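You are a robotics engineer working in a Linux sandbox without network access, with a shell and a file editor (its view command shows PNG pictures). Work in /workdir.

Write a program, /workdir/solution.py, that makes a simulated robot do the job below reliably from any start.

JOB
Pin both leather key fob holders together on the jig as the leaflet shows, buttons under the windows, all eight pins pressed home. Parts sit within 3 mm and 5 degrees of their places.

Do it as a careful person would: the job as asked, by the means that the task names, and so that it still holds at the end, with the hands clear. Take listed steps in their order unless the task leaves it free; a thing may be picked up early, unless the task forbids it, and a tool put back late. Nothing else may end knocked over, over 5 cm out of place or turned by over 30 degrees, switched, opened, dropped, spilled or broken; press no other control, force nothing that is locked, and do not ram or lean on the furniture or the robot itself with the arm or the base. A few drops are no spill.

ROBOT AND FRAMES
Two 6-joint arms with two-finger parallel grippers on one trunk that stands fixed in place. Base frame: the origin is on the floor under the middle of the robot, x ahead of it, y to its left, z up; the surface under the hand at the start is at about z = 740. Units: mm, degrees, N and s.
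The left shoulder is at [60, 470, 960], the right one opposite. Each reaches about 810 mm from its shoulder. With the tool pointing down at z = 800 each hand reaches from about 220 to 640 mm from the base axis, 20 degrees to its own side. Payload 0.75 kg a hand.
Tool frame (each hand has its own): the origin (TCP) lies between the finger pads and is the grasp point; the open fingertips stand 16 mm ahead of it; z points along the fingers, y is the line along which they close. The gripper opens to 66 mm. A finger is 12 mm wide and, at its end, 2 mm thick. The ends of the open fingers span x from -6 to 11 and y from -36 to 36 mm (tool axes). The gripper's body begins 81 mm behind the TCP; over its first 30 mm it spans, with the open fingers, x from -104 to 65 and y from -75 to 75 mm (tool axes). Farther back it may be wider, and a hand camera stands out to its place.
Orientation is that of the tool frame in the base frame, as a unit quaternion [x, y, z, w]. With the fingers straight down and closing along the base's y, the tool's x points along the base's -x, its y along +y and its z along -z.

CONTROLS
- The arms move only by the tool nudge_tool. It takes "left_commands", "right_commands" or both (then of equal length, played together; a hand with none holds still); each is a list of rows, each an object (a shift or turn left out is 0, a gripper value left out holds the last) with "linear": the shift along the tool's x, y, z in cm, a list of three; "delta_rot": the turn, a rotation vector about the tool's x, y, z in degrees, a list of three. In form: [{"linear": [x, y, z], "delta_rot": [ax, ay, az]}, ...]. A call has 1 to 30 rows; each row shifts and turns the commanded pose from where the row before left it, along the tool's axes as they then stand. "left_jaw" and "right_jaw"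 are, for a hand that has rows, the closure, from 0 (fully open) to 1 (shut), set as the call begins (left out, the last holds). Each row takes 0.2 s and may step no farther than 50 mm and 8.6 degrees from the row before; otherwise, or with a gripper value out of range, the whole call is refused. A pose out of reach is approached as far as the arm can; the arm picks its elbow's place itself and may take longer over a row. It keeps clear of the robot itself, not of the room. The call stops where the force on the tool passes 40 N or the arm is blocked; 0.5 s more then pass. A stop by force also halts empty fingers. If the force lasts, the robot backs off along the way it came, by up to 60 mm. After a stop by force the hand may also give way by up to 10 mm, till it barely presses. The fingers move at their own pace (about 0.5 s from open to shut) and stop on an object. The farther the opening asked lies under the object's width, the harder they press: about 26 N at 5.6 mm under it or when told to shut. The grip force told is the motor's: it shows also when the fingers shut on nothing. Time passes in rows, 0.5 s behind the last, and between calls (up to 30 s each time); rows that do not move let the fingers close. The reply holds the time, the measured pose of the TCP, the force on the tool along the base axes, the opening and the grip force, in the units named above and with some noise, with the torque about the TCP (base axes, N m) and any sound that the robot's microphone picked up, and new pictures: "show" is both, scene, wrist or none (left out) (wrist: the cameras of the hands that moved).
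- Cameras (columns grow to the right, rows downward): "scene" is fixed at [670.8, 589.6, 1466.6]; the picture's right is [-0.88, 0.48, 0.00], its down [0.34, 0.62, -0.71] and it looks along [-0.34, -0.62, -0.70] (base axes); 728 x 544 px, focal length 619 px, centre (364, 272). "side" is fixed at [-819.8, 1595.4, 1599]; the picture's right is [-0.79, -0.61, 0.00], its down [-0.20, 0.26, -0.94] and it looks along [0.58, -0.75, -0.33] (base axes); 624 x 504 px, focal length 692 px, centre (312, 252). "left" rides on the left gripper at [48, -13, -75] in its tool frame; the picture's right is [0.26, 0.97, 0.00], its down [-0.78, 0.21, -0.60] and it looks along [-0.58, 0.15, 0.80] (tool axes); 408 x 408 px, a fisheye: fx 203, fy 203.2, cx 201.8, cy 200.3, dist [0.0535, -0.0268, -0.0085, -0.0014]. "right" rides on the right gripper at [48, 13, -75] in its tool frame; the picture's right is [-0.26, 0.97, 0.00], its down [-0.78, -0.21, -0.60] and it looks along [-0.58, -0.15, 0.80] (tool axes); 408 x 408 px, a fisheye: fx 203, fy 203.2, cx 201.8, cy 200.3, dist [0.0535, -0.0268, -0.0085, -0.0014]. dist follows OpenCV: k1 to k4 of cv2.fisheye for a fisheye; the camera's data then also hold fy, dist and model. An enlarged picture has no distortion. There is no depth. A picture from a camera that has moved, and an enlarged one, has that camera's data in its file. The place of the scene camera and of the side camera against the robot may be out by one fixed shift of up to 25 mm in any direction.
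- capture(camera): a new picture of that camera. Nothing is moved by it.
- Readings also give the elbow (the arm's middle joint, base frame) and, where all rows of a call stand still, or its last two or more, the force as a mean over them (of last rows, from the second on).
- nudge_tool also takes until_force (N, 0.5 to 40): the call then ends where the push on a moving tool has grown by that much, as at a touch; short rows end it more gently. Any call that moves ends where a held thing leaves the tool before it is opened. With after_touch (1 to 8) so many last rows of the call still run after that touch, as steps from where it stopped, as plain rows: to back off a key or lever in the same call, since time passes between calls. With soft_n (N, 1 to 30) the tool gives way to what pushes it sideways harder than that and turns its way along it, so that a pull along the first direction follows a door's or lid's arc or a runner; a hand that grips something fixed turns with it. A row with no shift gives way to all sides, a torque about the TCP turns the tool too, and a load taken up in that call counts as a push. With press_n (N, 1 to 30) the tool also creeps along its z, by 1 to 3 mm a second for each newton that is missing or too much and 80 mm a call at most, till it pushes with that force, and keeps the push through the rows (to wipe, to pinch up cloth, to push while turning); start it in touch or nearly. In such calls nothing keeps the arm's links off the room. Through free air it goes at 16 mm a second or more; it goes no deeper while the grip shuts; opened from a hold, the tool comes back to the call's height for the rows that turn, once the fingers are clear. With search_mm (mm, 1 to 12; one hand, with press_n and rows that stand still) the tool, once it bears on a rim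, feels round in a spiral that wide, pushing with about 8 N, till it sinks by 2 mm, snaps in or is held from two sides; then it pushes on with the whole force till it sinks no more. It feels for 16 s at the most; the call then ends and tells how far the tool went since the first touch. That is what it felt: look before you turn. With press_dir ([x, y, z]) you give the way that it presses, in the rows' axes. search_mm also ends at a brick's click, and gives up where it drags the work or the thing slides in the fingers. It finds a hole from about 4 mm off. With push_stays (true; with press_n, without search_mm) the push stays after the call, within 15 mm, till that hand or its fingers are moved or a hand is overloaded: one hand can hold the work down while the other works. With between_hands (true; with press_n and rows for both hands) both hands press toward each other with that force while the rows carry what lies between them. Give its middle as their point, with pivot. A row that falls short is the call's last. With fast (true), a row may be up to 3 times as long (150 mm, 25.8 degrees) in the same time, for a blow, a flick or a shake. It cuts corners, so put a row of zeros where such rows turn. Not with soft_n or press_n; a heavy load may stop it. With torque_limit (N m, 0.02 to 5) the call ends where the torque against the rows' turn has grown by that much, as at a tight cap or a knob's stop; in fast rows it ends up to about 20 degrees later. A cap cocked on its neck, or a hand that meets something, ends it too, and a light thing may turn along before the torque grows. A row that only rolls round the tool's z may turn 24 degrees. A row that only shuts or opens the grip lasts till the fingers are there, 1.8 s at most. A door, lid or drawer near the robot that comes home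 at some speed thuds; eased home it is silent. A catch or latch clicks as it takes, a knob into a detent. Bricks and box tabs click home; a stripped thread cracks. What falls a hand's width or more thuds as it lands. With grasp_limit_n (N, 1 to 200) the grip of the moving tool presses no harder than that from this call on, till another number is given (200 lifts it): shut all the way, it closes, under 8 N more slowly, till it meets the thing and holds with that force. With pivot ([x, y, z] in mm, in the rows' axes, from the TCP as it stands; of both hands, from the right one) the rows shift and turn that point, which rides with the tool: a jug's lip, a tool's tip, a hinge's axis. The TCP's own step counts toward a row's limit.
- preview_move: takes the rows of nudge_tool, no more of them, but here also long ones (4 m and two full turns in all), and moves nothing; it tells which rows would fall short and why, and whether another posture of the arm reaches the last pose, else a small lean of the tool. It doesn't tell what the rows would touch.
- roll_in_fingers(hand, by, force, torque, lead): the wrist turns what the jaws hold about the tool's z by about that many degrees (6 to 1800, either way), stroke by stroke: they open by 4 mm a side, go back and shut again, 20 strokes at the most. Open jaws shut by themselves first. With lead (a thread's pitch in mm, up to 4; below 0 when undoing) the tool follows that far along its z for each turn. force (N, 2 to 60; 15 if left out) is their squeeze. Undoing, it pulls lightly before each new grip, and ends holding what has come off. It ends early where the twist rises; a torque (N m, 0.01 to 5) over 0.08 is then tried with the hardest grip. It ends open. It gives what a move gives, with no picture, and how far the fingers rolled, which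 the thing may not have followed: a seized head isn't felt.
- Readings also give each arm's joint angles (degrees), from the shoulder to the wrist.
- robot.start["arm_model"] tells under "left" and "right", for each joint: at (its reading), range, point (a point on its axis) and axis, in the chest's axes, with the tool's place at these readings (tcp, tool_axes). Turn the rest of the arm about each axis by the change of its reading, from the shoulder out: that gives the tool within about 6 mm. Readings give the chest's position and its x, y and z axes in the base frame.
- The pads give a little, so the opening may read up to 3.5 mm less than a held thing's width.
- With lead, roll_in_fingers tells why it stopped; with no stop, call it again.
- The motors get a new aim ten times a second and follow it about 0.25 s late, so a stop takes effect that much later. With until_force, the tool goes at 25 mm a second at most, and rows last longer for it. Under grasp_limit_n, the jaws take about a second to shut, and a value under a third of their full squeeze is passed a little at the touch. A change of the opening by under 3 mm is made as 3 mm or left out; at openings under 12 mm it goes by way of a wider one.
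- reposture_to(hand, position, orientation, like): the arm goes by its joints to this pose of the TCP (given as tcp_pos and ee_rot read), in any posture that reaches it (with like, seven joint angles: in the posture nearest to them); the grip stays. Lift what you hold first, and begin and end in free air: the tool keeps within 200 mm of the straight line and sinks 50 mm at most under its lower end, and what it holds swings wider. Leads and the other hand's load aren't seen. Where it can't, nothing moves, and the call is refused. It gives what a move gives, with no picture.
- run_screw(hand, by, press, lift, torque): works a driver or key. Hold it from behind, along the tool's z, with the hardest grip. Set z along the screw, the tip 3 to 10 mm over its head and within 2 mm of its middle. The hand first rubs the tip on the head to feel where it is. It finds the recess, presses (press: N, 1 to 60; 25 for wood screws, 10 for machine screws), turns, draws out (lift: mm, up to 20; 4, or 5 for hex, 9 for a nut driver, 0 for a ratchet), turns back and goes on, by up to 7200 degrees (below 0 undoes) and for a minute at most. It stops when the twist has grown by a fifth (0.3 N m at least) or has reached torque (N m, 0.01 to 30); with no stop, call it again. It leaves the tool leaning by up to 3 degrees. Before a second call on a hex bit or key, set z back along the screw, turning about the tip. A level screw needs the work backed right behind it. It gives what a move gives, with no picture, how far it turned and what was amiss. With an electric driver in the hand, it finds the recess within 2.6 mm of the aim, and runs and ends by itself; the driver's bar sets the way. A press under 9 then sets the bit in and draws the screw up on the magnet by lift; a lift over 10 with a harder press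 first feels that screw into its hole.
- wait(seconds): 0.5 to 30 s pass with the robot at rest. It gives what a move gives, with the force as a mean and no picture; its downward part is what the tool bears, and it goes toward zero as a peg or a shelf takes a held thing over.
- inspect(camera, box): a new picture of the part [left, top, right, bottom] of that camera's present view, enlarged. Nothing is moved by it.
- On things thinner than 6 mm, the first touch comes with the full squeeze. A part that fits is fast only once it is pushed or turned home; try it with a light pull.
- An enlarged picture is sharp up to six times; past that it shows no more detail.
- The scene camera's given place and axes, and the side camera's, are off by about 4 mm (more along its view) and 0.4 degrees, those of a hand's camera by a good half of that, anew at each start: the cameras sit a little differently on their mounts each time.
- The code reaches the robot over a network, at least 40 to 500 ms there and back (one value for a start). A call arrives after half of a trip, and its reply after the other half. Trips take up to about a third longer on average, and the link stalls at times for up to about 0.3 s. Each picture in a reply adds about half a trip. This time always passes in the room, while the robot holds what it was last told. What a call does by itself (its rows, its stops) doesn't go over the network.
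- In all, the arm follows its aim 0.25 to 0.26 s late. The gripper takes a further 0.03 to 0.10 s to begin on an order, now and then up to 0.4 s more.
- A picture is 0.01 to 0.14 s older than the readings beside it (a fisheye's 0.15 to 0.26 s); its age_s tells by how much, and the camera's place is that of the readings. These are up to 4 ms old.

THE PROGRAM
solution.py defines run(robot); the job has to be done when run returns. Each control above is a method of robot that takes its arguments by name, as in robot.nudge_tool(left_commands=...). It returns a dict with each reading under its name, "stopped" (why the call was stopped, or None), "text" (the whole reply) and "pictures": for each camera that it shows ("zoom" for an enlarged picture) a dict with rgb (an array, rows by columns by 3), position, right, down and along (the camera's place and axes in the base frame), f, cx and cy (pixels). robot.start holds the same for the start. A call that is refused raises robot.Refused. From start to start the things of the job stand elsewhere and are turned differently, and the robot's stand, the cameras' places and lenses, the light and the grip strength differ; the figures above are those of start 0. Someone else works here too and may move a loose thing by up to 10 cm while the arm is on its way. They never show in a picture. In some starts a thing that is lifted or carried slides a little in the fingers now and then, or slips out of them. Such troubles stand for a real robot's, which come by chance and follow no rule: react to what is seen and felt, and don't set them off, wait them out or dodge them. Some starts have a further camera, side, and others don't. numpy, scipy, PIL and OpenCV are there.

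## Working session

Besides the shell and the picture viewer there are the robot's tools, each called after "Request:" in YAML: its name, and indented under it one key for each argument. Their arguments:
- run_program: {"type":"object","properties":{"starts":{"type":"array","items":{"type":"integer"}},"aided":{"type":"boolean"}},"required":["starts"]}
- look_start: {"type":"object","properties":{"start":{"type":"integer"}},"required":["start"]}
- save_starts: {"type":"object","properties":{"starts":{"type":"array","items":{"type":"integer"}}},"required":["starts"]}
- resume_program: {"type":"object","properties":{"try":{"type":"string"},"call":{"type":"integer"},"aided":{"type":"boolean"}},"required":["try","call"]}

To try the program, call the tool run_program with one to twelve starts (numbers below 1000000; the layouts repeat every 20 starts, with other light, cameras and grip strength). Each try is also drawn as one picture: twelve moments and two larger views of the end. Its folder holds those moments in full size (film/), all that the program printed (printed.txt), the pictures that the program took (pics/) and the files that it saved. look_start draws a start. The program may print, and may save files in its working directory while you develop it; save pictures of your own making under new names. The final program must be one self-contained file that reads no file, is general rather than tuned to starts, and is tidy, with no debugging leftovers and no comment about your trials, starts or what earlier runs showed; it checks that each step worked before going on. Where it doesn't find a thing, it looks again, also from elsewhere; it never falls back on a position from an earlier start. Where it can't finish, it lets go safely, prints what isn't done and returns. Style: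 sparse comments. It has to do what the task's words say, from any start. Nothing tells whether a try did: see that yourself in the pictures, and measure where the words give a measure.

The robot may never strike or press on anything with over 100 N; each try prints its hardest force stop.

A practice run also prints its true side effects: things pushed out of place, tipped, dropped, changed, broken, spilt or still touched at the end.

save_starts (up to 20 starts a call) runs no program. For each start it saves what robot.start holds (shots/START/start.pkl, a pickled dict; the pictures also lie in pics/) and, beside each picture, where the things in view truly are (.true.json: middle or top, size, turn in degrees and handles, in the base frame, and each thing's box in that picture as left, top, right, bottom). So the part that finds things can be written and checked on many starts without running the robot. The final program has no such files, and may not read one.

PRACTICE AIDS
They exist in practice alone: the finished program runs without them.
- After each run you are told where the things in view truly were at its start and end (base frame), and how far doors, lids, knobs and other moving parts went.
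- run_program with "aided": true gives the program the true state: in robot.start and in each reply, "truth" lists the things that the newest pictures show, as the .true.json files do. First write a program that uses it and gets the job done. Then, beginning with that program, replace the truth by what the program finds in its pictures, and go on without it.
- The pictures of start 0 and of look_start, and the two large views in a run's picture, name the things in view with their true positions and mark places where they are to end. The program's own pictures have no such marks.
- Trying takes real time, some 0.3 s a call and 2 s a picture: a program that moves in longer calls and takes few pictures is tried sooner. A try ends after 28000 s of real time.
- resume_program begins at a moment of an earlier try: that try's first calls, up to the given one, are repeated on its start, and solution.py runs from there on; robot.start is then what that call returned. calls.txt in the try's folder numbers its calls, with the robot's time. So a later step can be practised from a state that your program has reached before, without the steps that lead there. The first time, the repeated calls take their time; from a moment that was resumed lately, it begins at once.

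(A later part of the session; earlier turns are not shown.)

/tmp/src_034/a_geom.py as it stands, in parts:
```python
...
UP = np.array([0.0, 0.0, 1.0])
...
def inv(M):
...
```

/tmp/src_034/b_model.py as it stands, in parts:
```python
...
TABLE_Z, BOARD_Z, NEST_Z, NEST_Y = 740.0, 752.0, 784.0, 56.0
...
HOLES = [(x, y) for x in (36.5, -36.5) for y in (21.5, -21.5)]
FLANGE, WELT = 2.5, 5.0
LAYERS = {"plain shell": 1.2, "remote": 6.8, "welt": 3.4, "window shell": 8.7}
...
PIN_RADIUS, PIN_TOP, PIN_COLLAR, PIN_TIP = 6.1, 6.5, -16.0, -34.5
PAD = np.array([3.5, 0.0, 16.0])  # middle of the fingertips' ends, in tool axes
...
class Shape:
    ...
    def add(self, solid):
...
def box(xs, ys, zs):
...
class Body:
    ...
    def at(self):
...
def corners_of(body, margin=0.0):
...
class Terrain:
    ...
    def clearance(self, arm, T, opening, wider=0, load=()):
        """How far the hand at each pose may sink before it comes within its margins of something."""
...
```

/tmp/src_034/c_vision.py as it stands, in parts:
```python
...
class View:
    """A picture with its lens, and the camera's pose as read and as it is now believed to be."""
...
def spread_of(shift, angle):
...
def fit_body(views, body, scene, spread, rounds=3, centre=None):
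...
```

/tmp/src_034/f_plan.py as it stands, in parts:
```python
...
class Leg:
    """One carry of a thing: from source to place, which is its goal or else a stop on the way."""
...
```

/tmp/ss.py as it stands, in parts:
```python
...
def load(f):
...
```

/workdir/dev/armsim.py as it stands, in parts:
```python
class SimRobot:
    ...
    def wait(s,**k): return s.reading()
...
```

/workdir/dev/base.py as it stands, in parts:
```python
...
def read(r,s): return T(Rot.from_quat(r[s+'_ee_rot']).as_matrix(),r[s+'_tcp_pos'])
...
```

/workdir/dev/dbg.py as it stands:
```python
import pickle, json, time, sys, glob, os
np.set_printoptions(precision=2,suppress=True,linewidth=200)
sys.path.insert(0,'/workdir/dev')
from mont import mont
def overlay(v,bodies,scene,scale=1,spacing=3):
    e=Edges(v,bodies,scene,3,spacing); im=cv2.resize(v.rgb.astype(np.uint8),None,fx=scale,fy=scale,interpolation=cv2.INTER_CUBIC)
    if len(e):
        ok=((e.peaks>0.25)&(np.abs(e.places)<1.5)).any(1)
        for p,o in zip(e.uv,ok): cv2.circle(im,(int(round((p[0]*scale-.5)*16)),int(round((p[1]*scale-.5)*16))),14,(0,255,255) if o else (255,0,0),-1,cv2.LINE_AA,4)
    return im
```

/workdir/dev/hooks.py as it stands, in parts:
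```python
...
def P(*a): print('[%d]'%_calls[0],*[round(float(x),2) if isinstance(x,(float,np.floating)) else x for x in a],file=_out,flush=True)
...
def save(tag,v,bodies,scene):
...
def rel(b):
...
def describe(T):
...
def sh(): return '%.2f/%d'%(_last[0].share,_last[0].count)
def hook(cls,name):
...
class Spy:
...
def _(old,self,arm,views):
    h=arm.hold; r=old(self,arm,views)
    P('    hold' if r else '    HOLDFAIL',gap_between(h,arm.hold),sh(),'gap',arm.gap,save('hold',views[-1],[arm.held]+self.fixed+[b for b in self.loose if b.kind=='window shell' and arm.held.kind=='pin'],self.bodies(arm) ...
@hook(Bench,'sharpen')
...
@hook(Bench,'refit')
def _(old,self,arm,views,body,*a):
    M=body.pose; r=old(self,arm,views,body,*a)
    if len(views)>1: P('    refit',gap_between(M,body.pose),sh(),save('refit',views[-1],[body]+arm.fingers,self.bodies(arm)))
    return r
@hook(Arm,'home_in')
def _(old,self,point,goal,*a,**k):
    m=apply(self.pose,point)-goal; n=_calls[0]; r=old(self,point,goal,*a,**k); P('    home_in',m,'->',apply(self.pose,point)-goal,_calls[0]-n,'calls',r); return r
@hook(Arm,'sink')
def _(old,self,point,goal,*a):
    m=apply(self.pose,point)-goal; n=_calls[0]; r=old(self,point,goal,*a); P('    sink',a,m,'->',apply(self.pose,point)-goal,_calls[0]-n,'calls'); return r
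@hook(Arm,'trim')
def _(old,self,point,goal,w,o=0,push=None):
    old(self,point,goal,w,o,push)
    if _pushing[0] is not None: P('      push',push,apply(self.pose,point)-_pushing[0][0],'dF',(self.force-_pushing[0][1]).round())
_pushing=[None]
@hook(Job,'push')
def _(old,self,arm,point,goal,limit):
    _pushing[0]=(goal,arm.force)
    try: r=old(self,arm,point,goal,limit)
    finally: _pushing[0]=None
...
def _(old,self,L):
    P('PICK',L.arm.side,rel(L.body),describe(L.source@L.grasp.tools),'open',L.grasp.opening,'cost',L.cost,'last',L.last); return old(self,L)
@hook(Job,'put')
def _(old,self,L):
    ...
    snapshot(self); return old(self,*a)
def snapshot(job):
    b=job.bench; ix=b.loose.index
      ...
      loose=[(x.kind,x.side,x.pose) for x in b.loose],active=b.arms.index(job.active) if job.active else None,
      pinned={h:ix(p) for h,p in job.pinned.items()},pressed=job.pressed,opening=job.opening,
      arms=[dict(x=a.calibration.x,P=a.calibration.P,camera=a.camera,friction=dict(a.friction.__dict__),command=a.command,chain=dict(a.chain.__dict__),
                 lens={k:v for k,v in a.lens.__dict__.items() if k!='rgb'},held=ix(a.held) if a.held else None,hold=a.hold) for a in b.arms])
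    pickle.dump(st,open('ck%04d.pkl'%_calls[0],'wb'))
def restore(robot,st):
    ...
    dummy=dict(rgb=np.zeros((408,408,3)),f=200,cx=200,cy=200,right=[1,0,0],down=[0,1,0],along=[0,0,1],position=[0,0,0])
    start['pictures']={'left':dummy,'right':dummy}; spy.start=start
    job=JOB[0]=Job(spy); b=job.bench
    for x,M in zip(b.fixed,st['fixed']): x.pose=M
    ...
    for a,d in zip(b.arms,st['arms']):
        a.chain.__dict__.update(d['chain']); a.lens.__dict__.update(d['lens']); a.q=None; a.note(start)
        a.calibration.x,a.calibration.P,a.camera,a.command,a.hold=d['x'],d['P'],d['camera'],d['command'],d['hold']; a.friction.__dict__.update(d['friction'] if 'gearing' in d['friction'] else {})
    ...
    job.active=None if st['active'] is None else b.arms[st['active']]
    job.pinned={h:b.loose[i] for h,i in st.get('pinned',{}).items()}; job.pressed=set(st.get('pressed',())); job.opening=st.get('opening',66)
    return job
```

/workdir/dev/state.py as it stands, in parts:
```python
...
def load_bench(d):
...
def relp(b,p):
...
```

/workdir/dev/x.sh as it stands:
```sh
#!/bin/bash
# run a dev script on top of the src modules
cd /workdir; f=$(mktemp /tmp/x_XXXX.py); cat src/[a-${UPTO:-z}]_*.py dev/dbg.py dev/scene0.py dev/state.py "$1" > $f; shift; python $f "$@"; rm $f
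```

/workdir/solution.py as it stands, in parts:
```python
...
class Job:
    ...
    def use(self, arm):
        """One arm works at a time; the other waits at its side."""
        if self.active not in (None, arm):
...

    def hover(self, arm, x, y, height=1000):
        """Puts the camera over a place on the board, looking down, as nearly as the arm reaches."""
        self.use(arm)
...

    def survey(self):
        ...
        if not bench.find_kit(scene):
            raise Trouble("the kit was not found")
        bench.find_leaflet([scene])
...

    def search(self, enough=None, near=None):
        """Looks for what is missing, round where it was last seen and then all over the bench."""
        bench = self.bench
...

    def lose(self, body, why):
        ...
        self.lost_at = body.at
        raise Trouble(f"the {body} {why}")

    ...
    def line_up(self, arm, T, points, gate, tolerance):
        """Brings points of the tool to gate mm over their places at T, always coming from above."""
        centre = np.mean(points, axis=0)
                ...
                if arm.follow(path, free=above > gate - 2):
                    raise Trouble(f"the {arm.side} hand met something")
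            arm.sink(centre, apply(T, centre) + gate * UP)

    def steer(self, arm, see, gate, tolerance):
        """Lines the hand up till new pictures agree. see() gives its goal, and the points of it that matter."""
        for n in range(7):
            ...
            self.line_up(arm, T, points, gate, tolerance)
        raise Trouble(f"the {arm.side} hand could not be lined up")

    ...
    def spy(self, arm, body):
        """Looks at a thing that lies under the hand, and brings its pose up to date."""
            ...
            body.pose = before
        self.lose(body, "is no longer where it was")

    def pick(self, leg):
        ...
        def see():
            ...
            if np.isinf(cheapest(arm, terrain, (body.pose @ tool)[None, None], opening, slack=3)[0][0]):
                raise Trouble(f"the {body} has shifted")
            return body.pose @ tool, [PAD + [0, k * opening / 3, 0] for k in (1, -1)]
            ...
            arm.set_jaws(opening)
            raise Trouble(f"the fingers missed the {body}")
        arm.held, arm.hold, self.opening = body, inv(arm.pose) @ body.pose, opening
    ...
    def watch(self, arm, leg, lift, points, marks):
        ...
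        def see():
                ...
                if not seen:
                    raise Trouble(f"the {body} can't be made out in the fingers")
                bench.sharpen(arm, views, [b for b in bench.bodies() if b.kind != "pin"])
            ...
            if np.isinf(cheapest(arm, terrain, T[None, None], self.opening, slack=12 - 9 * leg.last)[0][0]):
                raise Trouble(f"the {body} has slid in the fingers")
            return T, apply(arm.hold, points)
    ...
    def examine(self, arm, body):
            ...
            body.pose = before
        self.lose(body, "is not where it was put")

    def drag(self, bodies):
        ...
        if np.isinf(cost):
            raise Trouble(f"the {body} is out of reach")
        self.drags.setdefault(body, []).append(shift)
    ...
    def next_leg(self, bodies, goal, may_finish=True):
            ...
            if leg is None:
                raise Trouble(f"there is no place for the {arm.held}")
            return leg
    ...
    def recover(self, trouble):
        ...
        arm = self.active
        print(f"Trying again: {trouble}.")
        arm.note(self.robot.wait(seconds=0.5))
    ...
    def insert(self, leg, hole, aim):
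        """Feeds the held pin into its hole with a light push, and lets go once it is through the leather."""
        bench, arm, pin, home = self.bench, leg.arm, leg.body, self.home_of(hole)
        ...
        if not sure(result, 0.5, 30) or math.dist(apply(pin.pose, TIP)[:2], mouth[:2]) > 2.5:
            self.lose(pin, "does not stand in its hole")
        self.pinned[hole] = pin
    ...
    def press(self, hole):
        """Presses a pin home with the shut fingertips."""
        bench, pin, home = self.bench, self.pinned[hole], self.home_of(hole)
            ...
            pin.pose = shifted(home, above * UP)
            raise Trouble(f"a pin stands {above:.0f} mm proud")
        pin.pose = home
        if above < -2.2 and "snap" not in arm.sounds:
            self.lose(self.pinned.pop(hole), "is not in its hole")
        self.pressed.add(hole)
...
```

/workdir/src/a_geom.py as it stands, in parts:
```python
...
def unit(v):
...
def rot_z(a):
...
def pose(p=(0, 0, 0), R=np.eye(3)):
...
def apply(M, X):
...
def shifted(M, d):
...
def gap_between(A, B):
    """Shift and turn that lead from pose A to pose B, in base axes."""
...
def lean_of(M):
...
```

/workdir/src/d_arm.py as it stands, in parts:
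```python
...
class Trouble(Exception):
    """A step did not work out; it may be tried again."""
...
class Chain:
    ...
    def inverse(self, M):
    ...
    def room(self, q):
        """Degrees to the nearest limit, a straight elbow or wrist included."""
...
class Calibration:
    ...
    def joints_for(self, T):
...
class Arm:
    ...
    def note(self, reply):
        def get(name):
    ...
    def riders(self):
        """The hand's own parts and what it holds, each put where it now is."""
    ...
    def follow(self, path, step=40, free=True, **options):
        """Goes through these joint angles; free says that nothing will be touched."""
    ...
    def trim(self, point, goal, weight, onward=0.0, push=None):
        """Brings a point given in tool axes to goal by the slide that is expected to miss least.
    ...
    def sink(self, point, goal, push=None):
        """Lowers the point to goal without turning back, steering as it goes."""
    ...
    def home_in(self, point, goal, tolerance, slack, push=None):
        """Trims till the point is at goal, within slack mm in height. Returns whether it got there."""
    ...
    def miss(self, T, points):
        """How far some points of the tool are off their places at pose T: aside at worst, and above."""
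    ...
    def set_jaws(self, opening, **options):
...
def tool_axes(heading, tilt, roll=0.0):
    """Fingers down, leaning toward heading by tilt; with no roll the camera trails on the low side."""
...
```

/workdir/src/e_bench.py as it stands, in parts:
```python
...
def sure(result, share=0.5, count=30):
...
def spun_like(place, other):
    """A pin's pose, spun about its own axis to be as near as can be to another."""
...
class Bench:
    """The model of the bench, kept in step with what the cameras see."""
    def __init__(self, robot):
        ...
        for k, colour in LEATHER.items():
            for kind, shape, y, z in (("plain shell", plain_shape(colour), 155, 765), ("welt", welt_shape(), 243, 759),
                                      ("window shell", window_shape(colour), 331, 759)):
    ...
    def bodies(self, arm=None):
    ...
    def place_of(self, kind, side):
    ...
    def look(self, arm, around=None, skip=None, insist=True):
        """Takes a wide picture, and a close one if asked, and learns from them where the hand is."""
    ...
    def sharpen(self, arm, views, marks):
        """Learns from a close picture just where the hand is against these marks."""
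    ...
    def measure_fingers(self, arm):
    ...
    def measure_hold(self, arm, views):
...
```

```bash
cd /workdir; cat > src/g_job.py <<'X'


# ---------------------------------------------------------------- the job

# For each part: how high over its place it is lined up, and how far aside it may be let go and may lie.
FITS = {"plain shell": (7, 1.4, 1.6), "remote": (8, 1.1, 3.5), "welt": (11, 0.8, 1.3), "window shell": (9, 1.1, 2.0)}
HOVER = 14
TIP = np.array([0, 0, PIN_TIP])
CORNERS = [(x, y, 0) for x, y in HOLES]
SNAP = 4.5  # the last of a pin's way, which takes a firm push
FEED = PIN_COLLAR - PIN_TIP - SNAP
LOOKOUTS = [(-100, 190), (-100, 0), (110, 0), (110, 190), (110, 360), (-100, 380), (0, 100), (-190, 300), (0, 480)]


class Job:
    def __init__(self, robot):
        self.robot, self.bench = robot, Bench(robot)
        self.active, self.leg, self.setbacks = None, None, 0
        self.laid, self.pinned, self.pressed = set(), {}, set()
        self.tries = {(side, x, y): 0 for x, y in HOLES for side in (1, -1)}
        self.lost_at, self.doubted, self.in_vain = None, None, []

    # ---- looking about

    def park(self, arm):
        q = arm.chain.inverse(pose([340, arm.sign * 470, 1010], tool_axes(0, 10, -90 * arm.sign)))
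        travel(self.bench, arm, q)

    def use(self, arm):
        """One arm works at a time; the other waits at its side."""
        if self.active not in (None, arm):
            self.park(self.active)
        self.active = arm

    def hover(self, arm, x, y, height=1000):
        """Puts the camera over a place on the board, looking down, as nearly as the arm reaches."""
        self.use(arm)
        eye = apply(self.bench.board.pose, [x, y, height])
        out = eye[:2] - arm.chain.shoulder[:2]
        for short in range(0, 400, 20):
            R = tool_axes(math.degrees(math.atan2(out[1], out[0])) + 35 * arm.sign, 35, 180)
            q = arm.calibration.joints_for(pose(eye - np.r_[short * unit(out), 0] - R @ arm.camera[:3, 3], R))
            if arm.chain.room(q) > 8:
                break
        travel(self.bench, arm, q, opening=66)

    def survey(self):
        bench = self.bench
        for arm in bench.arms:
            arm.follow([arm.chain.inverse(pose([340, arm.sign * 470, 1040], tool_axes(0, 10, -90 * arm.sign)))], opening=66)
        for camera in ("scene", "scene", "left", "right"):
            view = View(self.robot.capture(camera=camera)["pictures"][camera])
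            if bench.find_kit(view):
                break
        else:
            raise Trouble("the kit was not found")
        bench.find_leaflet([view])
        for arm in bench.arms:
            self.get_bearings(arm)
            for x, y in ((0, 290), (0, 80), (-170, 80), (-170, 290)):
                self.hover(arm, x, arm.sign * y)
                bench.seek_missing(arm, bench.look(arm, insist=False)[0])
        bench.platform.pose = pose(np.mean([arm.calibration.x[18:21] for arm in bench.arms], axis=0))
        self.search()

    def get_bearings(self, arm):
        """Learns where the hand truly is, and how its camera sits."""
        for x, y in ((0, 290), (-40, 200), (20, 120)):
            try:
                self.hover(arm, x, arm.sign * y)
                self.bench.look(arm)
                return self.bench.measure_fingers(arm)
            except Trouble as trouble:
                print(f"Trying again: {trouble}.")
        raise Trouble(f"the {arm.side} hand can't get its bearings")

    def search(self):
        """Looks for what is missing, round where it was last seen and then all over the bench."""
        bench = self.bench
        places = [(x, k * y, k) for k in (self.active.sign, -self.active.sign) for x, y in LOOKOUTS]
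        if self.lost_at is not None:
            x, y, _ = apply(inv(bench.board.pose), self.lost_at)
            places = [(x + dx, y + dy, self.active.sign) for dx, dy in ((-20, 0), (-70, -70), (-70, 70), (60, 0))] + places
        for x, y, sign in places:
            if not bench.missing and len(bench.pins) == 8:
                break
            arm = bench.arms[sign < 0]
            self.hover(arm, x, y, 960)
            bench.seek_missing(arm, bench.look(arm, insist=False)[0])
        self.lost_at = None

    def forget(self, body):
        self.bench.loose.remove(body)
        self.laid.discard(body)
        self.lost_at = body.at

    def lose(self, body, why):
        self.forget(body)
        raise Trouble(f"the {body} {why}")

    # ---- steering

    def approach(self, arm, T, height, **options):
        arm.aim = T
        travel(self.bench, arm, arm.calibration.joints_for(shifted(T, height * UP)), **options)

    def line_up(self, arm, T, points, gate, tolerance):
        """Brings points of the tool to gate mm over their places at T, always coming from above."""
        centre = np.mean(points, axis=0)
        for n in range(4):
            aside, above = arm.miss(T, points)
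            if aside < tolerance + 0.12 * n and abs(above - gate) < 1.6:
                return
            turned = np.linalg.norm(gap_between(arm.pose, T)[3:] * [0.4, 0.4, 1])
            if above < gate + 1 + aside or turned > tolerance + 0.4:
                path = [arm.calibration.joints_for(shifted(arm.pose, 6 * UP))] * (above < gate + 2)
                path += [arm.calibration.joints_for(shifted(T, (gate + h) * UP)) for h in (21, 12)]
                if arm.follow(path, free=above > gate - 2):
                    raise Trouble(f"the {arm.side} hand met something")
            arm.sink(centre, apply(T, centre) + gate * UP)

    def steer(self, arm, see, gate, tolerance):
        """Lines the hand up till new pictures agree. see() gives its goal, and the points of it that matter."""
        for n in range(5):
            T, points = see()
            aside, above = arm.miss(T, points)
            if aside < tolerance + 0.3 + 0.15 * n and abs(above - gate) < 2.5:
                return T, points
            self.line_up(arm, T, points, gate, tolerance)
        raise Trouble(f"the {arm.side} hand could not be lined up")

    def rise(self, arm, height=25, aside=np.zeros(3)):
        start = arm.pose
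        way = [4 * UP, 4 * UP + aside] * aside.any() + [aside + h * UP for h in np.linspace(0, height, 4)[1:]]
        arm.follow([arm.calibration.joints_for(shifted(start, shift)) for shift in way], free=False)

    def push(self, arm, point, goal, limit, step=1.5):
        """Pushes the point down to goal, harder as it is held up, to the force that limit(height) allows.

        Returns how high over goal it got.
        """
        force, above = 0.0, (apply(arm.pose, point) - goal)[2]
        for _ in range(24):
            if above < 0.6 or force > limit(above):
                break
            arm.trim(point, goal + max(above - 2.5, -0.8) * UP, 0.9, 0.7, force)
            before, above = above, (apply(arm.pose, point) - goal)[2]
            if before - above < 0.9 and above >= 0.6:
                force += step + 0.15 * force
        for force in np.arange(force - 14, 2, -14).tolist() + [0] * (force > 2):
            arm.trim(point, goal + above * UP, 0.9, 0, force)
        return above

    # ---- picking up and putting down

    def pick(self, leg):
        bench, arm, body, tool, opening = self.bench, leg.arm, leg.body, leg.grasp.tools, leg.grasp.opening
        self.use(arm)
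        body.pose, terrain = leg.source, bench.terrain(body)
        gate = np.clip(1 - bench.terrain().clearance(arm, (body.pose @ tool)[None], opening, 4)[0], 5, 22)
        self.approach(arm, body.pose @ tool, gate + HOVER, opening=opening)

        def see():
            if not bench.spy(arm, body):
                self.lose(body, "is no longer where it was")
            if np.isinf(cheapest(arm, terrain, (body.pose @ tool)[None, None], opening, slack=3)[0][0]):
                raise Trouble(f"the {body} has shifted")
            return body.pose @ tool, [PAD + [0, k * opening / 3, 0] for k in (1, -1)]

        tolerance = min(0.25 * (opening - leg.grasp.width), 1.5)
        T, _ = self.steer(arm, see, gate, tolerance)
        arm.sink(PAD, apply(T, PAD) + 0.3 * UP, 0)
        arm.home_in(PAD, apply(T, PAD), min(tolerance, 1.2), 0.7, 0)
        arm.set_jaws(0)
        if abs(arm.gap + 1.5 - leg.grasp.width) > 3:
            arm.set_jaws(opening)
            raise Trouble(f"the fingers missed the {body}")
        arm.held, arm.hold, self.leg, self.setbacks = body, inv(arm.pose) @ body.pose, leg, 0
        arm.hold[1, 3] = inv(tool)[1, 3]
        self.rise(arm, aside=way_out(bench, arm))

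    def watch(self, leg, height, points, marks, aim=None):
        """Carries the held thing to a height over its place; returns a function that sees where the hand must go."""
        bench, arm, body = self.bench, leg.arm, leg.body
        self.approach(arm, leg.place @ inv(arm.hold), height + HOVER)
        terrain, sightings = bench.terrain(), []

        def see():
            views = bench.look(arm, lambda: np.vstack([corners_of(arm.riders()[-1], 4), marks]), insist=leg.last)
            sightings.append(bench.measure_hold(arm, views))
            if arm.gap < 3:
                raise Trouble(f"the {body} has slipped out of the fingers")
            if leg.last and not any(sightings[-2:]):
                raise Trouble(f"the {body} can't be made out in the fingers")
            if aim:
                aim(views)
            elif leg.last:
                bench.sharpen(arm, views, [b for b in bench.bodies() if b.kind != "pin"])
            T = leg.place @ inv(arm.hold)
            if np.isinf(cheapest(arm, terrain, T[None, None], self.leg.grasp.opening, slack=12 - 9 * leg.last)[0][0]):
                raise Trouble(f"the {body} has slid in the fingers")
            return T, apply(arm.hold, points)
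        return see

    def release(self, arm):
        arm.riders()
        arm.set_jaws(self.leg.grasp.opening)
        arm.held = None
        self.rise(arm)

    def set_down(self, leg):
        """Puts the held thing on a free place."""
        arm, body = leg.arm, leg.body
        T, (centre,) = self.watch(leg, 0, [(0, 0, 0)], corners_of(Body(body.kind, body.shape, leg.place), 4))()
        self.line_up(arm, T, [centre], 5, 3)
        arm.sink(centre, apply(T, centre) + 0.6 * UP, 0)
        self.release(arm)
        body.pose = shifted(body.pose, (leg.place[2, 3] - body.at[2]) * UP)

    def drag(self, bodies):
        """Rolls or draws one of these things into the open with the shut fingertips on its top."""
        bench = self.bench
        plans = [(plan_drag(bench, body, self.in_vain), body) for body in bodies]
        (cost, arm, tool, top, shift), body = min(plans, key=lambda p: p[0][0])
        if np.isinf(cost):
            self.lose(body, "is out of reach")
        self.use(arm)
        self.approach(arm, shifted(tool, top), 20, opening=40)
        start = body.at
        if not bench.spy(arm, body):
            self.lose(body, "is no longer where it was")
        top, start, point, lead = top + body.at - start, body.at, inv(tool)[:3, 3], np.zeros(3)
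        if can_roll(body) and tool[2, 2] < -0.92:
            point, lead = PAD, np.array([4 * tool[:3, 0] @ unit(shift), 0, 0])
        arm.set_jaws(0)
        self.line_up(arm, shifted(tool, top - apply(tool, point + lead)), [point + lead], 3, 1.2)
        for k in (0, 0, 0.33, 0.67, 1):
            arm.trim(point + (1 - 2 * k) * lead, top + k * shift, 1, 0, 2.5)
        self.rise(arm)
        arm.set_jaws(40)
        if not bench.spy(arm, body, 1.4 * shift):
            self.lose(body, "has got away")
        if math.dist(body.at, start) < 2.5:
            self.in_vain.append((start, shift))
            raise Trouble(f"the {body} did not budge")

    def bring(self, bodies, may_finish=True):
        """Takes one of these like things a step toward its goal; what is already in hand comes first."""
        bench, arm = self.bench, self.active
        if arm.held:
            may_finish = may_finish and arm.held in bodies and self.leg.last and self.setbacks < 5
            leg = Planner(bench, [arm.held], self.goal_of(arm.held)).go_on(arm, self.leg.grasp.opening, may_finish)
            if leg is None:
                raise Trouble(f"there is no place for the {arm.held}")
        else:
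            leg = Planner(bench, bodies, self.goal_of(bodies[0])).fetch(may_finish)
            if leg is None:
                return self.drag(bodies)
            self.pick(leg)
        if not leg.last:
            self.set_down(leg)
        elif leg.body.kind == "pin":
            self.insert(leg, self.next_hole())
        else:
            self.lay(leg)

    # ---- stacking the parts

    def goal_of(self, body):
        if body.kind == "pin":
            return shifted(self.home_of(self.next_hole()), SNAP * UP)
        return self.bench.place_of(body.kind, body.side)

    def lay(self, leg):
        arm, body = leg.arm, leg.body
        gate, tolerance, _ = FITS[body.kind]
        see = self.watch(leg, gate, CORNERS, corners_of(Body(body.kind, body.shape, leg.place), 4))
        T, points = self.steer(arm, see, gate, 1.0)
        centre = np.mean(points, axis=0)
        for n in range(4):
            self.push(arm, centre, apply(T, centre) + 0.7 * UP, lambda left: 2)
            aside, above = arm.miss(T, points)
            if n == 3 or (aside < tolerance + 0.15 * n and above < 2.2):
                break
            self.line_up(arm, T, points, gate, 1.0)
            if above >= 2.2:
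                T, points = self.steer(arm, see, gate, 0.8)
                centre = np.mean(points, axis=0)
        self.release(arm)
        body.pose = shifted(body.pose, (leg.place[2, 3] - body.at[2]) * UP)
        if not self.seated(arm, body):
            raise Trouble(f"the {body} does not sit right")
        self.laid.add(body)

    def seated(self, arm, body):
        """Measures whether a part sits on the jig as it should."""
        bench, before = self.bench, body.pose
        views = bench.look(arm, corners_of(body, 6), body)
        bench.sharpen(arm, views, bench.fixed)
        for shift, angle in ((1.5, 2), (5, 8)):
            if sure(fit_body(views, body, bench.bodies(arm), spread_of(shift, angle), 4), 0.6, 100):
                break
            body.pose = before
        else:
            self.lose(body, "is not where it was put")
        off = apply(body.pose, CORNERS) - apply(self.goal_of(body), CORNERS)
        level = off[:, 2].mean() < 1.2 and lean_of(body.pose) < 3.5 if body.kind == "remote" else off[:, 2].max() < 2
        return level and np.hypot(off[:, 0], off[:, 1]).max() < FITS[body.kind][2]

    def check_stack(self, side):
        """Goes through a stack from the top, and takes off what does not sit right."""
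        bench, arm = self.bench, self.bench.arms[side < 0]
        nest = bench.place_of("plain shell", side)[:3, 3]
        stack = [b for b in bench.parts.values() if b.side == side and b in bench.loose and math.dist(b.at, nest) < 45]
        for body in sorted(stack, key=lambda b: -LAYERS[b.kind])[:1]:
            if body not in self.laid or self.active.held:
                return self.bring([body], False)
            self.hover(arm, -40, side * NEST_Y, 930)
            if not self.seated(arm, body):
                return self.laid.remove(body)
        self.doubted = None

    # ---- pinning

    def next_hole(self):
        return min(self.tries, key=lambda hole: (hole in self.pinned, self.tries[hole] // 6))

    def home_of(self, hole):
        side, x, y = hole
        return self.bench.place_of("window shell", side) @ pose([x, y, FLANGE - PIN_COLLAR])

    def insert(self, leg, hole):
        """Feeds the held pin into its hole with a light push, and lets go once it is through the leather."""
        bench, arm, pin, home, side = self.bench, leg.arm, leg.body, self.home_of(hole), hole[0]
        shell, n = bench.parts["window shell", side], self.tries[hole]
        unpinned = all(other[0] != side for other in self.pinned)
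        self.tries[hole] += 1

        def mouth_of(kind):
            return np.r_[apply(bench.parts[kind, side].pose, [*hole[1:], 0])[:2], home[2, 3] + PIN_COLLAR]

        def aim(views):
            bench.sharpen(arm, views, bench.fixed)
            seen = bench.track(arm, views, shell)
            if unpinned and (not seen or math.dist(mouth_of("window shell")[:2], home[:2, 3]) > 5):
                self.doubted = side if self.setbacks else None
                raise Trouble(f"the {shell} is not where it was laid")
            leg.place = pose([*mouth_of("window shell")[:2], leg.place[2, 3]], leg.place[:3, :3])

        see = self.watch(leg, FEED + 3.5, [TIP], mouth_of("window shell") + box((-16, 16), (-16, 16), [0]), aim)
        _, (tip,) = self.steer(arm, see, FEED + 3.5, 0.7)
        plain, welt, window = map(mouth_of, ("plain shell", "welt", "window shell"))
        if self.push(arm, tip, window - 1.6 * UP, lambda left: 2) > 1.2:
            raise Trouble("the pin missed its hole")
        middle = 0.3 * plain + 0.7 * welt + np.clip(0.4 * (window - welt), -0.4, 0.4)
        middle += 0.7 * (n > 1) * rot_z(137 * n)[:, 0]
        if math.dist(middle, window) > 1:
            arm.trim(tip, middle - 1.8 * UP, 0.9, 0.7, 0)
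        above = self.push(arm, tip, middle - FEED * UP, lambda left: 5.5 if left > 10.5 else 10.5 if left > 4.5 else 7.5)
        if above > 4.5:
            self.doubted = side if unpinned and n % 4 == 3 else None
            raise Trouble(f"the pin was held up {FEED - above:.0f} mm into its hole")
        self.release(arm)
        pin.pose = spun_like(shifted(home, (SNAP + max(above, 0)) * UP), pin.pose)
        views = bench.look(arm, corners_of(pin, 10), pin)
        result = fit_body(views, pin, bench.bodies(arm), spread_of([0.5, 0.5, 3], [2, 2, 0.01]), 4, middle)
        if not sure(result, 0.42, 25) or math.dist(apply(pin.pose, TIP)[:2], home[:2, 3]) > 2.8:
            self.lose(pin, "does not stand in its hole")
        self.pinned[hole] = pin

    def press(self, hole):
        """Presses a pin home with the shut fingertips."""
        bench, pin, home = self.bench, self.pinned[hole], self.home_of(hole)
        end = apply(home, PIN_TOP * UP)
        top = end + (pin.at - home[:3, 3])[2] * UP
        _, arm, tool = best_touch(bench, bench.terrain(pin), [end], [180])
        self.use(arm)
        point = inv(tool)[:3, 3]
        self.approach(arm, shifted(tool, top), HOVER, opening=0)
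        bench.look(arm)
        self.line_up(arm, shifted(tool, top), [point], 2, 1.1)
        arm.sounds.clear()
        above = self.push(arm, point, end - 3 * UP, lambda left: 0 if "snap" in arm.sounds and left < 5 else 36, 3) - 3
        self.rise(arm)
        if above > 1.8:
            pin.pose = shifted(home, above * UP)
            raise Trouble(f"a pin stands {above:.0f} mm proud")
        pin.pose = home
        if above < -2.2 and "snap" not in arm.sounds:
            self.lose(self.pinned.pop(hole), "is not in its hole")
        self.pressed.add(hole)

    # ---- the leaflet's steps

    def attempt(self, step, *what):
        """Takes a step; after one that went wrong, gets clear and notes whether the hand has lost its load."""
        try:
            if self.lost_at is not None and not self.active.held:
                return self.search()
            step(*what)
        except Trouble as trouble:
            print(f"Trying again: {trouble}.")
            arm, self.setbacks = self.active, self.setbacks + 1
            arm.snags += [] if arm.aim is None else [arm.aim]
            arm.note(self.robot.wait(seconds=0.5))
            if arm.held and arm.gap < 3:
                self.forget(arm.riders()[-1])
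                arm.held = None
            self.rise(arm, 20)
        self.active.aim = None

    def advance(self):
        bench = self.bench
        due = [bench.parts[kind, side] for kind in LAYERS for side in (1, -1) if bench.parts[kind, side] not in self.laid]
        if self.doubted:
            return self.check_stack(self.doubted)
        if not due and len(self.pinned) == 8:
            return self.press(min(self.pinned.keys() - self.pressed))
        at_hand = [body for body in due[:1] or bench.pins if body in bench.loose and body not in self.pinned.values()]
        if at_hand or self.active.held:
            self.bring(at_hand)
        else:
            self.search()

    @property
    def progress(self):
        return len(self.laid) + len(self.pinned) + len(self.pressed)

    def work(self):
        self.survey()
        for _ in range(8):
            pins = [pin for pin in self.bench.pins if boxed_in(self.bench, pin)]
            if not pins and self.lost_at is None:
                break
            self.attempt(self.bring, pins, False)
        best = idle = 0
        while len(self.pressed) < 8 and idle < 20:
            self.attempt(self.advance)
            best, idle = max(best, self.progress), 0 if self.progress > best else idle + 1

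    def finish(self):
        """Puts down whatever is still held, presses the pins that stand, and takes the hands away."""
        arm = self.active
        if arm is None:
            return
        for _ in range(3):
            if arm.held:
                self.attempt(self.bring, [], False)
        if arm.held:
            self.release(arm)
        self.lost_at = None
        for hole in sorted(self.pinned.keys() - self.pressed):
            self.attempt(self.press, hole)
        self.park(self.active)

    def report(self):
        undone = [f"the {body} is not on the jig" for body in self.bench.parts.values() if body not in self.laid]
        undone += [f"{8 - len(self.pressed)} of the eight pins are not pressed home"] * (len(self.pressed) < 8)
        print("Not done: " + "; ".join(undone) + "." if undone else "Both holders are pinned, all eight pins home.")


def run(robot):
    job = Job(robot)
    for stage in (job.work, job.finish):
        try:
            stage()
        except (Trouble, robot.Refused) as trouble:
            print(f"Giving up: {trouble}.")
    job.report()
X
python - <<'X'
s=open('/workdir/dev/hooks.py').read()
def sub(a,b):
    global s
    assert s.count(a)==1,a
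    s=s.replace(a,b)
sub('''def _(old,self,arm,views,body,*a):
    M=body.pose; r=old(self,arm,views,body,*a)
    if len(views)>1: P('    refit',gap_between(M,body.pose),sh(),save('refit',views[-1],[body]+arm.fingers,self.bodies(arm)))
    return r
''','''def _(old,self,arm,views,body,*a):
    r=old(self,arm,views,body,*a); _fits.append('%.2f/%d'%(r[0].share,r[0].count)); return r
_fits=[]
@hook(Bench,'spy')
def _(old,self,arm,body,*a):
    M=body.pose; del _fits[:]; r=old(self,arm,body,*a)
    P('    spy' if r else '    SPYFAIL',gap_between(M,body.pose),_fits,save('spy',_pic[0],[body]+arm.fingers,self.bodies(arm))); return r
@hook(Bench,'track')
def _(old,self,arm,views,body):
    M=body.pose; r=old(self,arm,views,body)
    P('    track' if r else '    TRACKFAIL',gap_between(M,body.pose),'off',gap_between(self.place_of(body.kind,body.side),body.pose),sh(),save('track',views[-1],[arm.held,body]+self.fixed,self.bodies(arm))); return r
''')
sub('''sh(),'gap',arm.gap,save('hold',views[-1],[arm.held]+self.fixed+[b for b in self.loose if b.kind=='window shell' and arm.held.kind=='pin'],self.bodies(arm))); return r''',
'''sh(),'gap',arm.gap,save('hold',views[-1],[arm.held]+self.fixed,self.bodies(arm)) if not r or arm.held.kind!='pin' or not JOB[0].leg.last else ''); return r''')
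sub('''    if _pushing[0] is not None: P('      push',push,apply(self.pose,point)-_pushing[0][0],'dF',(self.force-_pushing[0][1]).round())''',
'''    if _pushing[0] is not None: P('      push',push,apply(self.pose,point)-_pushing[0][0],'dF',(force_of(self)-_pushing[0][1]).round())
    elif push: P('      trim',push,apply(self.pose,point)-goal)
def force_of(a): return np.array(a.reply.get(a.side+'_mean force',a.reply[a.side+'_ft_force']),float)''')
sub('''def _(old,self,arm,point,goal,limit):
    _pushing[0]=(goal,arm.force)
    try: r=old(self,arm,point,goal,limit)''','''def _(old,self,arm,point,goal,*a):
    _pushing[0]=(goal,force_of(arm))
    try: r=old(self,arm,point,goal,*a)''')
sub("""'open',L.grasp.opening,""","""'w',L.grasp.width,'open',L.grasp.opening,""")
a=s.index("@hook(Job,'put')"); b=s.index("def snapshot")
s=s[:a]+'''@hook(Job,'set_down')
def _(old,self,L):
    P('STOP',L.body,(L.place[:3,3]-self.bench.board.at).round(),describe(L.place@inv(L.arm.hold))); return old(self,L)
@hook(Job,'lay')
def _(old,self,L):
    P('LAY',L.body,describe(L.place@inv(L.arm.hold))); return old(self,L)
@hook(Job,'insert')
def _(old,self,L,hole):
    P('INSERT',hole,self.tries[hole],describe(L.place@inv(L.arm.hold))); _pic[0]=None
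    try: old(self,L,hole)
    finally:
        if not L.arm.held: P('RESULT pin',L.body.at-self.home_of(hole)[:3,3],'lean',lean_of(L.body.pose),sh(),save('pin',_pic[0],[L.body],self.bench.bodies(L.arm)))
@hook(Job,'seated')
def _(old,self,arm,body):
    try: return old(self,arm,body)
    finally: P('RESULT',body,gap_between(self.bench.place_of(body.kind,body.side),body.pose),sh(),save('result',_pic[0],[body,self.bench.jig],self.bench.bodies(arm)))
@hook(Job,'press')
def _(old,self,hole):
    P('PRESS',hole); old(self,hole)
@hook(Job,'drag')
def _(old,self,bodies):
    P('DRAG',[rel(b) for b in bodies])
    try: old(self,bodies)
    finally: P('DRAGGED',[rel(b) for b in bodies],self.active.side,describe(self.active.pose))
@hook(Job,'rise')
def _(old,self,arm,*a,**k):
    if np.any(k.get('aside',0)): P('  WAYOUT',k['aside'])
    old(self,arm,*a,**k)
@hook(Job,'hover')
def _(old,self,arm,*a):
    P('  hover',arm.side,np.round(a)); old(self,arm,*a)
@hook(Job,'attempt')
def _(old,self,*a):
    snapshot(self); return old(self,*a)
_print=print
def print(*a,**k):
    if 'file' not in k: P('TROUBLE' if a[0].startswith(('Trying','Giving')) else 'SAYS',*a)
    _print(*a,**k)
_run=run
_Job=Job
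def run(robot):
    global Job
    t=time.process_time()
    if 'STATE' in globals():
        job=restore(robot,STATE); job.survey=lambda:None
    else: job=JOB[0]=_Job(Spy(robot))
    Job=lambda r:job
    try: _run(job.robot)
    except Exception: P('FAILED',traceback.format_exc())
    for a in job.bench.arms: P('friction',a.friction.x)
    P('END cpu',time.process_time()-t,'t',_t[0])
'''+s[b:]
sub('''pinned={h:ix(p) for h,p in job.pinned.items()},pressed=job.pressed,opening=job.opening,''',
'''pinned={h:ix(p) for h,p in job.pinned.items()},laid=[ix(x) for x in job.laid],
      more={k:getattr(job,k) for k in ('pressed','tries','lost_at','doubted','in_vain','setbacks')},leg=job.leg and (float(job.leg.grasp.opening),job.leg.last),''')
sub('''held=ix(a.held) if a.held else None,hold=a.hold)''','''held=ix(a.held) if a.held else None,hold=a.hold,snags=a.snags,posture=a.calibration.posture)''')
sub('''job=JOB[0]=Job(spy)''','''job=JOB[0]=_Job(spy)''')
sub('''a.q=None; a.note(start)''','''a.note(start); a.snags=d['snags']; a.calibration.posture=d['posture']''')
sub('''job.pressed=set(st.get('pressed',())); job.opening=st.get('opening',66)''','''job.laid={b.loose[i] for i in st['laid']}; job.__dict__.update(st['more'])
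    if st['leg']: job.leg=Leg(0,job.active,job.active.held,Grasps(pose(),0,st['leg'][0],0),None,None,st['leg'][1])''')
open('/workdir/dev/hooks.py','w').write(s)
X
cat > /tmp/t6.py <<'X'
for n in sys.argv[1:]:
    b=load_bench('runs/'+n); t=time.time(); print('start',n,len(b.pins),'boxed',[relp(b,p) for p in b.pins if boxed_in(b,p)],'%.1fs'%(time.time()-t))
    def bring(bodies,goal,fin=True):
        for k in range(7):
            t=time.time()
            L=Planner(b,bodies,goal).fetch(fin)
            if L is None:
                (cost,arm,tool,top,shift),body=min([(plan_drag(b,x,[]),x) for x in bodies],key=lambda p:p[0][0])
                print('   DRAG',relp(b,body),'%.1f'%cost,arm.side,describe(tool),shift.round(),'%.1fs'%(time.time()-t))
                if np.isinf(cost): return body
                body.pose=shifted(body.pose,0.8*shift); continue
            if not L.last or L.cost>8: print('  ',L.body,L.arm.side,'last' if L.last else 'STOP %s'%(L.place[:2,3]-b.board.at[:2]).round(),'%.1f'%L.cost,relp(b,L.body),describe(L.source@L.grasp.tools),'|',describe(L.place@L.grasp.tools),L.grasp.width,L.grasp.opening,'%.1fs'%(time.time()-t))
            L.body.pose=L.place
            if L.last or not fin: return L.body
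        print('   !!!! stuck'); return bodies[0]
    goal=lambda s,hx,hy:b.place_of('window shell',s)@pose([hx,hy,FLANGE-PIN_COLLAR+4.5])
    for _ in range(5):
        pins=[p for p in b.pins if boxed_in(b,p)]
        if pins: bring(pins,goal(1,*HOLES[0]),False)
    print('  -- parts')
    for kind in LAYERS:
        for s in (1,-1):
            if b.parts[kind,s] in b.loose: bring([b.parts[kind,s]],b.place_of(kind,s))
    stack(b); free=b.pins
    for hx,hy in HOLES:
        for s in (1,-1):
            if not free: break
            p=bring(free,goal(s,hx,hy))
            if p: free.remove(p)
X
(dev/x.sh /tmp/t6.py 012_start{0,1,2,3,4} > /tmp/o1.txt 2>&1 &  dev/x.sh /tmp/t6.py 012_start{7,11,12,13,15} > /tmp/o2.txt 2>&1; wait); cat /tmp/o1.txt /tmp/o2.txt | cut -c1-200
```

```text
start 012_start0 8 boxed ['[ 63.  48. 758.] head -52 pitch 0', '[-115.  -50.  758.] head -2 pitch 0'] 0.6s
   brass pin right STOP [-135.   40.] 13.1 [-115.  -50.  758.] head -2 pitch 0 head   -1 tilt  30 camz -0.5 | head    0 tilt  30 camz -0.5 12.2 23.0 0.8s
   brass pin right STOP [-135.   -0.] 35.3 [ 63.  48. 758.] head -52 pitch 0 head   66 tilt  33 camz 0.2 | head   90 tilt  15 camz 0.3 7.7 12.5 0.4s
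  -- parts
   black remote right last 9.4 [ 87. -38. 760.] head 96 pitch -89 head   94 tilt  41 camz 0.7 | head    0 tilt  40 camz 0.6 35.0 49.0 0.3s
   brass pin left STOP [-135.   40.] 16.9 [-170.  295.  759.] head -37 pitch 27 head  143 tilt   3 camz 0.1 | head  -90 tilt  30 camz 0.5 12.2 23.0 1.9s
   DRAG [-177.   11.  746.] head 89 pitch 0 2.8 right head    0 tilt   0 camz 0.0 [-8.  0.  0.] 3.4s
   brass pin right STOP [-135.   -0.] 16.5 [-183.   11.  746.] head 89 pitch 0 head   89 tilt  22 camz -0.4 | head    0 tilt  22 camz -0.4 12.2 17.0 1.6s
   DRAG [-176.   61.  746.] head -73 pitch -0 1.7 left head -165 tilt  10 camz 0.2 [-8. -2.  0.] 2.2s
   DRAG [-182.   59.  746.] head -73 pitch -0 0.1 left head -165 tilt  10 camz 0.2 [-8. -2.  0.] 2.3s
   brass pin right STOP [-135.  -40.] 17.0 [-188.   58.  746.] head -73 pitch -0 head  107 tilt  15 camz 0.3 | head  150 tilt  15 camz 0.3 12.2 23.0 1.3s
   DRAG [-178.  297.  746.] head -48 pitch 0 26.5 left head -150 tilt   0 camz 0.0 [-6. -5.  0.] 1.1s
   brass pin left STOP [-135.   80.] 18.1 [-183.  292.  746.] head -48 pitch 0 head  -48 tilt   0 camz -0.0 | head -150 tilt   0 camz 0.0 12.2 17.0 0.8s
start 012_start1 8 boxed [] 0.5s
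  -- parts
   brass pin right STOP [-135.   -0.] 16.0 [-187. -284.  746.] head 42 pitch 0 head   42 tilt   0 camz -0.0 | head   90 tilt   0 camz 0.0 12.2 23.0 1.9s
   brass pin right STOP [-135.  -40.] 21.9 [-110. -190.  758.] head 157 pitch 0 head  157 tilt   0 camz 0.0 | head  150 tilt   0 camz -0.0 7.7 12.5 1.5s
   brass pin left STOP [-135.   -0.] 22.9 [-141.  303.  758.] head -124 pitch -0 head   56 tilt  15 camz 0.3 | head  -90 tilt  15 camz 0.3 7.7 12.5 1.1s
   DRAG [-179.  -10.  746.] head 76 pitch 0 1.0 right head  165 tilt  10 camz 0.2 [-8.  2.  0.] 1.2s
   brass pin left STOP [-135.   80.] 19.1 [-185.   -8.  746.] head 76 pitch 0 head -104 tilt  15 camz 0.3 | head  -90 tilt  15 camz 0.3 12.2 17.0 0.9s
start 012_start2 8 boxed [] 0.4s
  -- parts
   black remote right STOP [-135.   80.] 30.5 [ 95. -56. 761.] head 156 pitch -89 head    2 tilt  28 camz -0.4 | head   89 tilt  29 camz -0.4 35.0 49.0 0.7s
   brass pin right last 9.5 [-103.   -4.  758.] head 107 pitch -0 head   91 tilt  31 camz -0.5 | head   20 tilt  60 camz 0.9 12.2 17.0 0.6s
   brass pin right last 12.2 [-127. -104.  758.] head 39 pitch 0 head   23 tilt  32 camz -0.5 | head   -0 tilt  60 camz 0.9 12.2 17.0 0.5s
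   brass pin left last 10.4 [101. 303. 758.] head 58 pitch -0 head   41 tilt  31 camz -0.5 | head  -20 tilt  60 camz 0.9 12.2 17.0 0.3s
   brass pin left STOP [-135.   80.] 19.4 [-143.  360.  758.] head 79 pitch -0 head -101 tilt   0 camz 0.0 | head  -90 tilt   0 camz 0.0 7.7 18.5 1.3s
   brass pin left STOP [-135.   80.] 19.0 [-118.  195.  758.] head -49 pitch -0 head  -49 tilt  15 camz -0.3 | head  -90 tilt  15 camz -0.3 7.7 18.5 0.9s
   brass pin left STOP [-135.   -0.] 20.6 [-99. 328. 758.] head 41 pitch 0 head -139 tilt  15 camz 0.3 | head  -90 tilt  15 camz 0.3 7.7 18.5 0.7s
start 012_start3 8 boxed [] 0.0s
  -- parts
   brass pin right STOP [-135.    0.] 17.8 [ 147. -282.  746.] head -89 pitch -0 head    1 tilt  10 camz 0.0 | head  180 tilt   0 camz 0.0 12.2 23.0 1.1s
   brass pin left STOP [-135.   40.] 17.9 [-175.  231.  746.] head 150 pitch -0 head  150 tilt  15 camz 0.3 | head  -90 tilt  15 camz 0.3 7.7 18.5 0.9s
   DRAG [ 125. -155.  746.] head -76 pitch -0 6.8 right head    0 tilt  20 camz 0.3 [ 8.  2. -0.] 0.4s
   brass pin right STOP [-135.  -40.] 25.1 [ 132. -153.  746.] head -76 pitch -0 head   14 tilt  10 camz 0.0 | head  150 tilt   0 camz 0.0 7.7 18.5 0.6s
start 012_start4 8 boxed ['[-125.  -72.  758.] head -139 pitch -0'] 0.5s
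   brass pin right STOP [-135.   -1.] 14.9 [-125.  -72.  758.] head -139 pitch -0 head -139 tilt  14 camz 0.2 | head  120 tilt  14 camz 0.2 12.2 23.0 0.6s
  -- parts
   brass pin right last 8.3 [ 105. -296.  758.] head 109 pitch -0 head   92 tilt  31 camz -0.5 | head   30 tilt  60 camz 0.9 12.2 17.0 0.3s
   brass pin left STOP [-46. 320.] 24.1 [134. 282. 746.] head -161 pitch 88 head    0 tilt  32 camz 0.5 | head  -90 tilt  60 camz -0.9 12.2 23.0 1.4s
   DRAG [ -96. -248.  758.] head -104 pitch -0 5.5 right head    0 tilt  10 camz 0.2 [ 8. -2.  0.] 2.0s
   brass pin right last 9.1 [ -90. -250.  758.] head -104 pitch -0 head -121 tilt  31 camz -0.5 | head   20 tilt  60 camz 0.9 12.2 17.0 0.2s
   DRAG [-180.  102.  746.] head -62 pitch -0 20.5 left head -150 tilt  10 camz 0.2 [-7. -4.  0.] 1.1s
   brass pin left STOP [-135.   79.] 19.3 [-185.   99.  746.] head -62 pitch -0 head  118 tilt  15 camz 0.3 | head -150 tilt  15 camz 0.3 12.2 17.0 0.8s
start 012_start7 8 boxed ['[ 78. -70. 758.] head 150 pitch -0'] 0.0s
   brass pin right STOP [-135.   -0.] 22.8 [ 78. -70. 758.] head 150 pitch -0 head   60 tilt  10 camz 0.0 | head  150 tilt   0 camz 0.0 12.2 23.0 0.8s
  -- parts
   tan plain shell left last 9.2 [ 35. 155. 765.] head -180 pitch -90 head    0 tilt  45 camz 0.7 | head    0 tilt  45 camz 0.7 58.0 66.0 0.2s
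   black remote right last 10.3 [-55. 167. 761.] head -49 pitch -90 head   58 tilt  40 camz 0.6 | head   90 tilt  40 camz 0.6 58.0 66.0 0.3s
   brown welt left last 8.2 [ 35. 243. 759.] head -180 pitch -90 head    0 tilt  40 camz 0.6 | head    0 tilt  40 camz 0.6 58.0 66.0 0.1s
   tan window shell left last 10.3 [ 35. 331. 759.] head -180 pitch -90 head    0 tilt  40 camz 0.6 | head    0 tilt  40 camz 0.6 41.5 50.0 0.1s
   brass pin left last 8.4 [-160.  247.  758.] head -164 pitch -0 head -147 tilt  31 camz -0.5 | head  -30 tilt  60 camz 0.9 12.2 17.0 0.2s
   brass pin right STOP [-135.   -0.] 23.0 [ -97. -264.  758.] head 69 pitch 0 head -144 tilt  18 camz 0.3 | head  150 tilt  15 camz 0.3 7.7 18.5 0.6s
start 012_start11 8 boxed [] 0.0s
  -- parts
   blue remote left last 10.3 [100.  78. 760.] head -35 pitch -90 head  -69 tilt  40 camz 0.6 | head  -90 tilt  40 camz 0.6 58.0 66.0 0.2s
   brass pin right last 10.3 [ 142. -258.  746.] head -62 pitch -0 head  -45 tilt  31 camz -0.5 | head   10 tilt  60 camz 0.9 12.2 17.0 0.1s
   brass pin left STOP [-135.   81.] 16.0 [133. 334. 746.] head 172 pitch 0 head   -9 tilt  15 camz -0.3 | head -150 tilt  15 camz -0.3 12.2 23.0 0.6s
start 012_start12 8 boxed ['[ 79. -47. 758.] head -54 pitch -0'] 0.2s
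   brass pin right STOP [-135.   -0.] 18.5 [ 79. -47. 758.] head -54 pitch -0 head   37 tilt  10 camz 0.0 | head  150 tilt   0 camz 0.0 12.2 23.0 0.6s
  -- parts
   brass pin right STOP [-135.   -0.] 17.1 [ 132. -240.  746.] head 158 pitch 0 head  -22 tilt  15 camz 0.3 | head  150 tilt  15 camz 0.3 12.2 23.0 1.3s
   DRAG [-173. -287.  746.] head -88 pitch 0 2.6 right head  180 tilt  10 camz 0.2 [-8. -0.  0.] 2.0s
   brass pin right STOP [-135.   -0.] 24.3 [-179. -287.  746.] head -88 pitch 0 head  -88 tilt   0 camz 0.0 | head  150 tilt   0 camz -0.0 7.7 12.5 1.1s
   DRAG [-173.  183.  747.] head 88 pitch 25 2.6 left head    0 tilt   0 camz 0.0 [-8.  0.  0.] 1.1s
   brass pin left STOP [-135.   40.] 21.1 [-179.  183.  747.] head 88 pitch 25 head   89 tilt  10 camz 0.2 | head  -60 tilt  15 camz -0.3 7.7 18.5 0.7s
start 012_start13 8 boxed ['[ 60. -64. 758.] head 7 pitch 0'] 0.3s
   brass pin right STOP [-135.   39.] 35.8 [ 60. -64. 758.] head 7 pitch 0 head   38 tilt  36 camz -0.5 | head    0 tilt  30 camz -0.5 7.7 12.5 0.5s
  -- parts
   black remote left STOP [-136.  119.] 18.8 [-106.  175.  760.] head 50 pitch -90 head  -26 tilt   5 camz -0.1 | head    0 tilt   5 camz -0.1 35.0 49.0 0.9s
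   tan window shell left last 8.7 [ 35. 331. 759.] head -180 pitch -90 head    0 tilt  55 camz -0.8 | head    0 tilt  55 camz -0.8 41.5 50.0 0.2s
   brass pin right STOP [-104. -121.] 15.9 [-158.  -73.  758.] head -162 pitch -0 head   19 tilt   0 camz -0.0 | head  -90 tilt   0 camz -0.0 12.2 23.0 1.2s
   brass pin right STOP [-104. -121.] 20.1 [ -89. -257.  758.] head 74 pitch 0 head   74 tilt   0 camz -0.0 | head  150 tilt   0 camz 0.0 7.7 18.5 1.1s
   brass pin left STOP [-136.  159.] 19.6 [-140.  292.  758.] head -152 pitch -0 head   28 tilt   0 camz 0.0 | head -150 tilt   0 camz 0.0 7.7 18.5 0.7s
   brass pin left STOP [-135.   39.] 30.2 [148. 279. 746.] head 6 pitch -0 head   -6 tilt  39 camz 0.6 | head    0 tilt  38 camz 0.6 12.2 17.0 0.4s
start 012_start15 8 boxed [] 0.5s
  -- parts
   brass pin right STOP [-135.   -1.] 21.0 [-178.  -60.  746.] head 99 pitch 0 head  100 tilt  15 camz -0.3 | head  -30 tilt  15 camz -0.3 7.7 12.5 1.2s
   brass pin right STOP [-135.   -1.] 22.3 [ 127. -185.  746.] head 76 pitch 0 head   76 tilt  15 camz -0.3 | head  -30 tilt  15 camz -0.3 7.7 12.5 0.8s
   DRAG [130. -84. 746.] head -50 pitch 89 2.2 right head   45 tilt  30 camz 0.5 [ 24. -14.   0.] 1.1s
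   brass pin right STOP [-134.  -81.] 21.5 [149. -96. 746.] head -50 pitch 89 head   52 tilt  45 camz -0.7 | head  120 tilt  45 camz 0.7 12.2 23.0 0.8s
```

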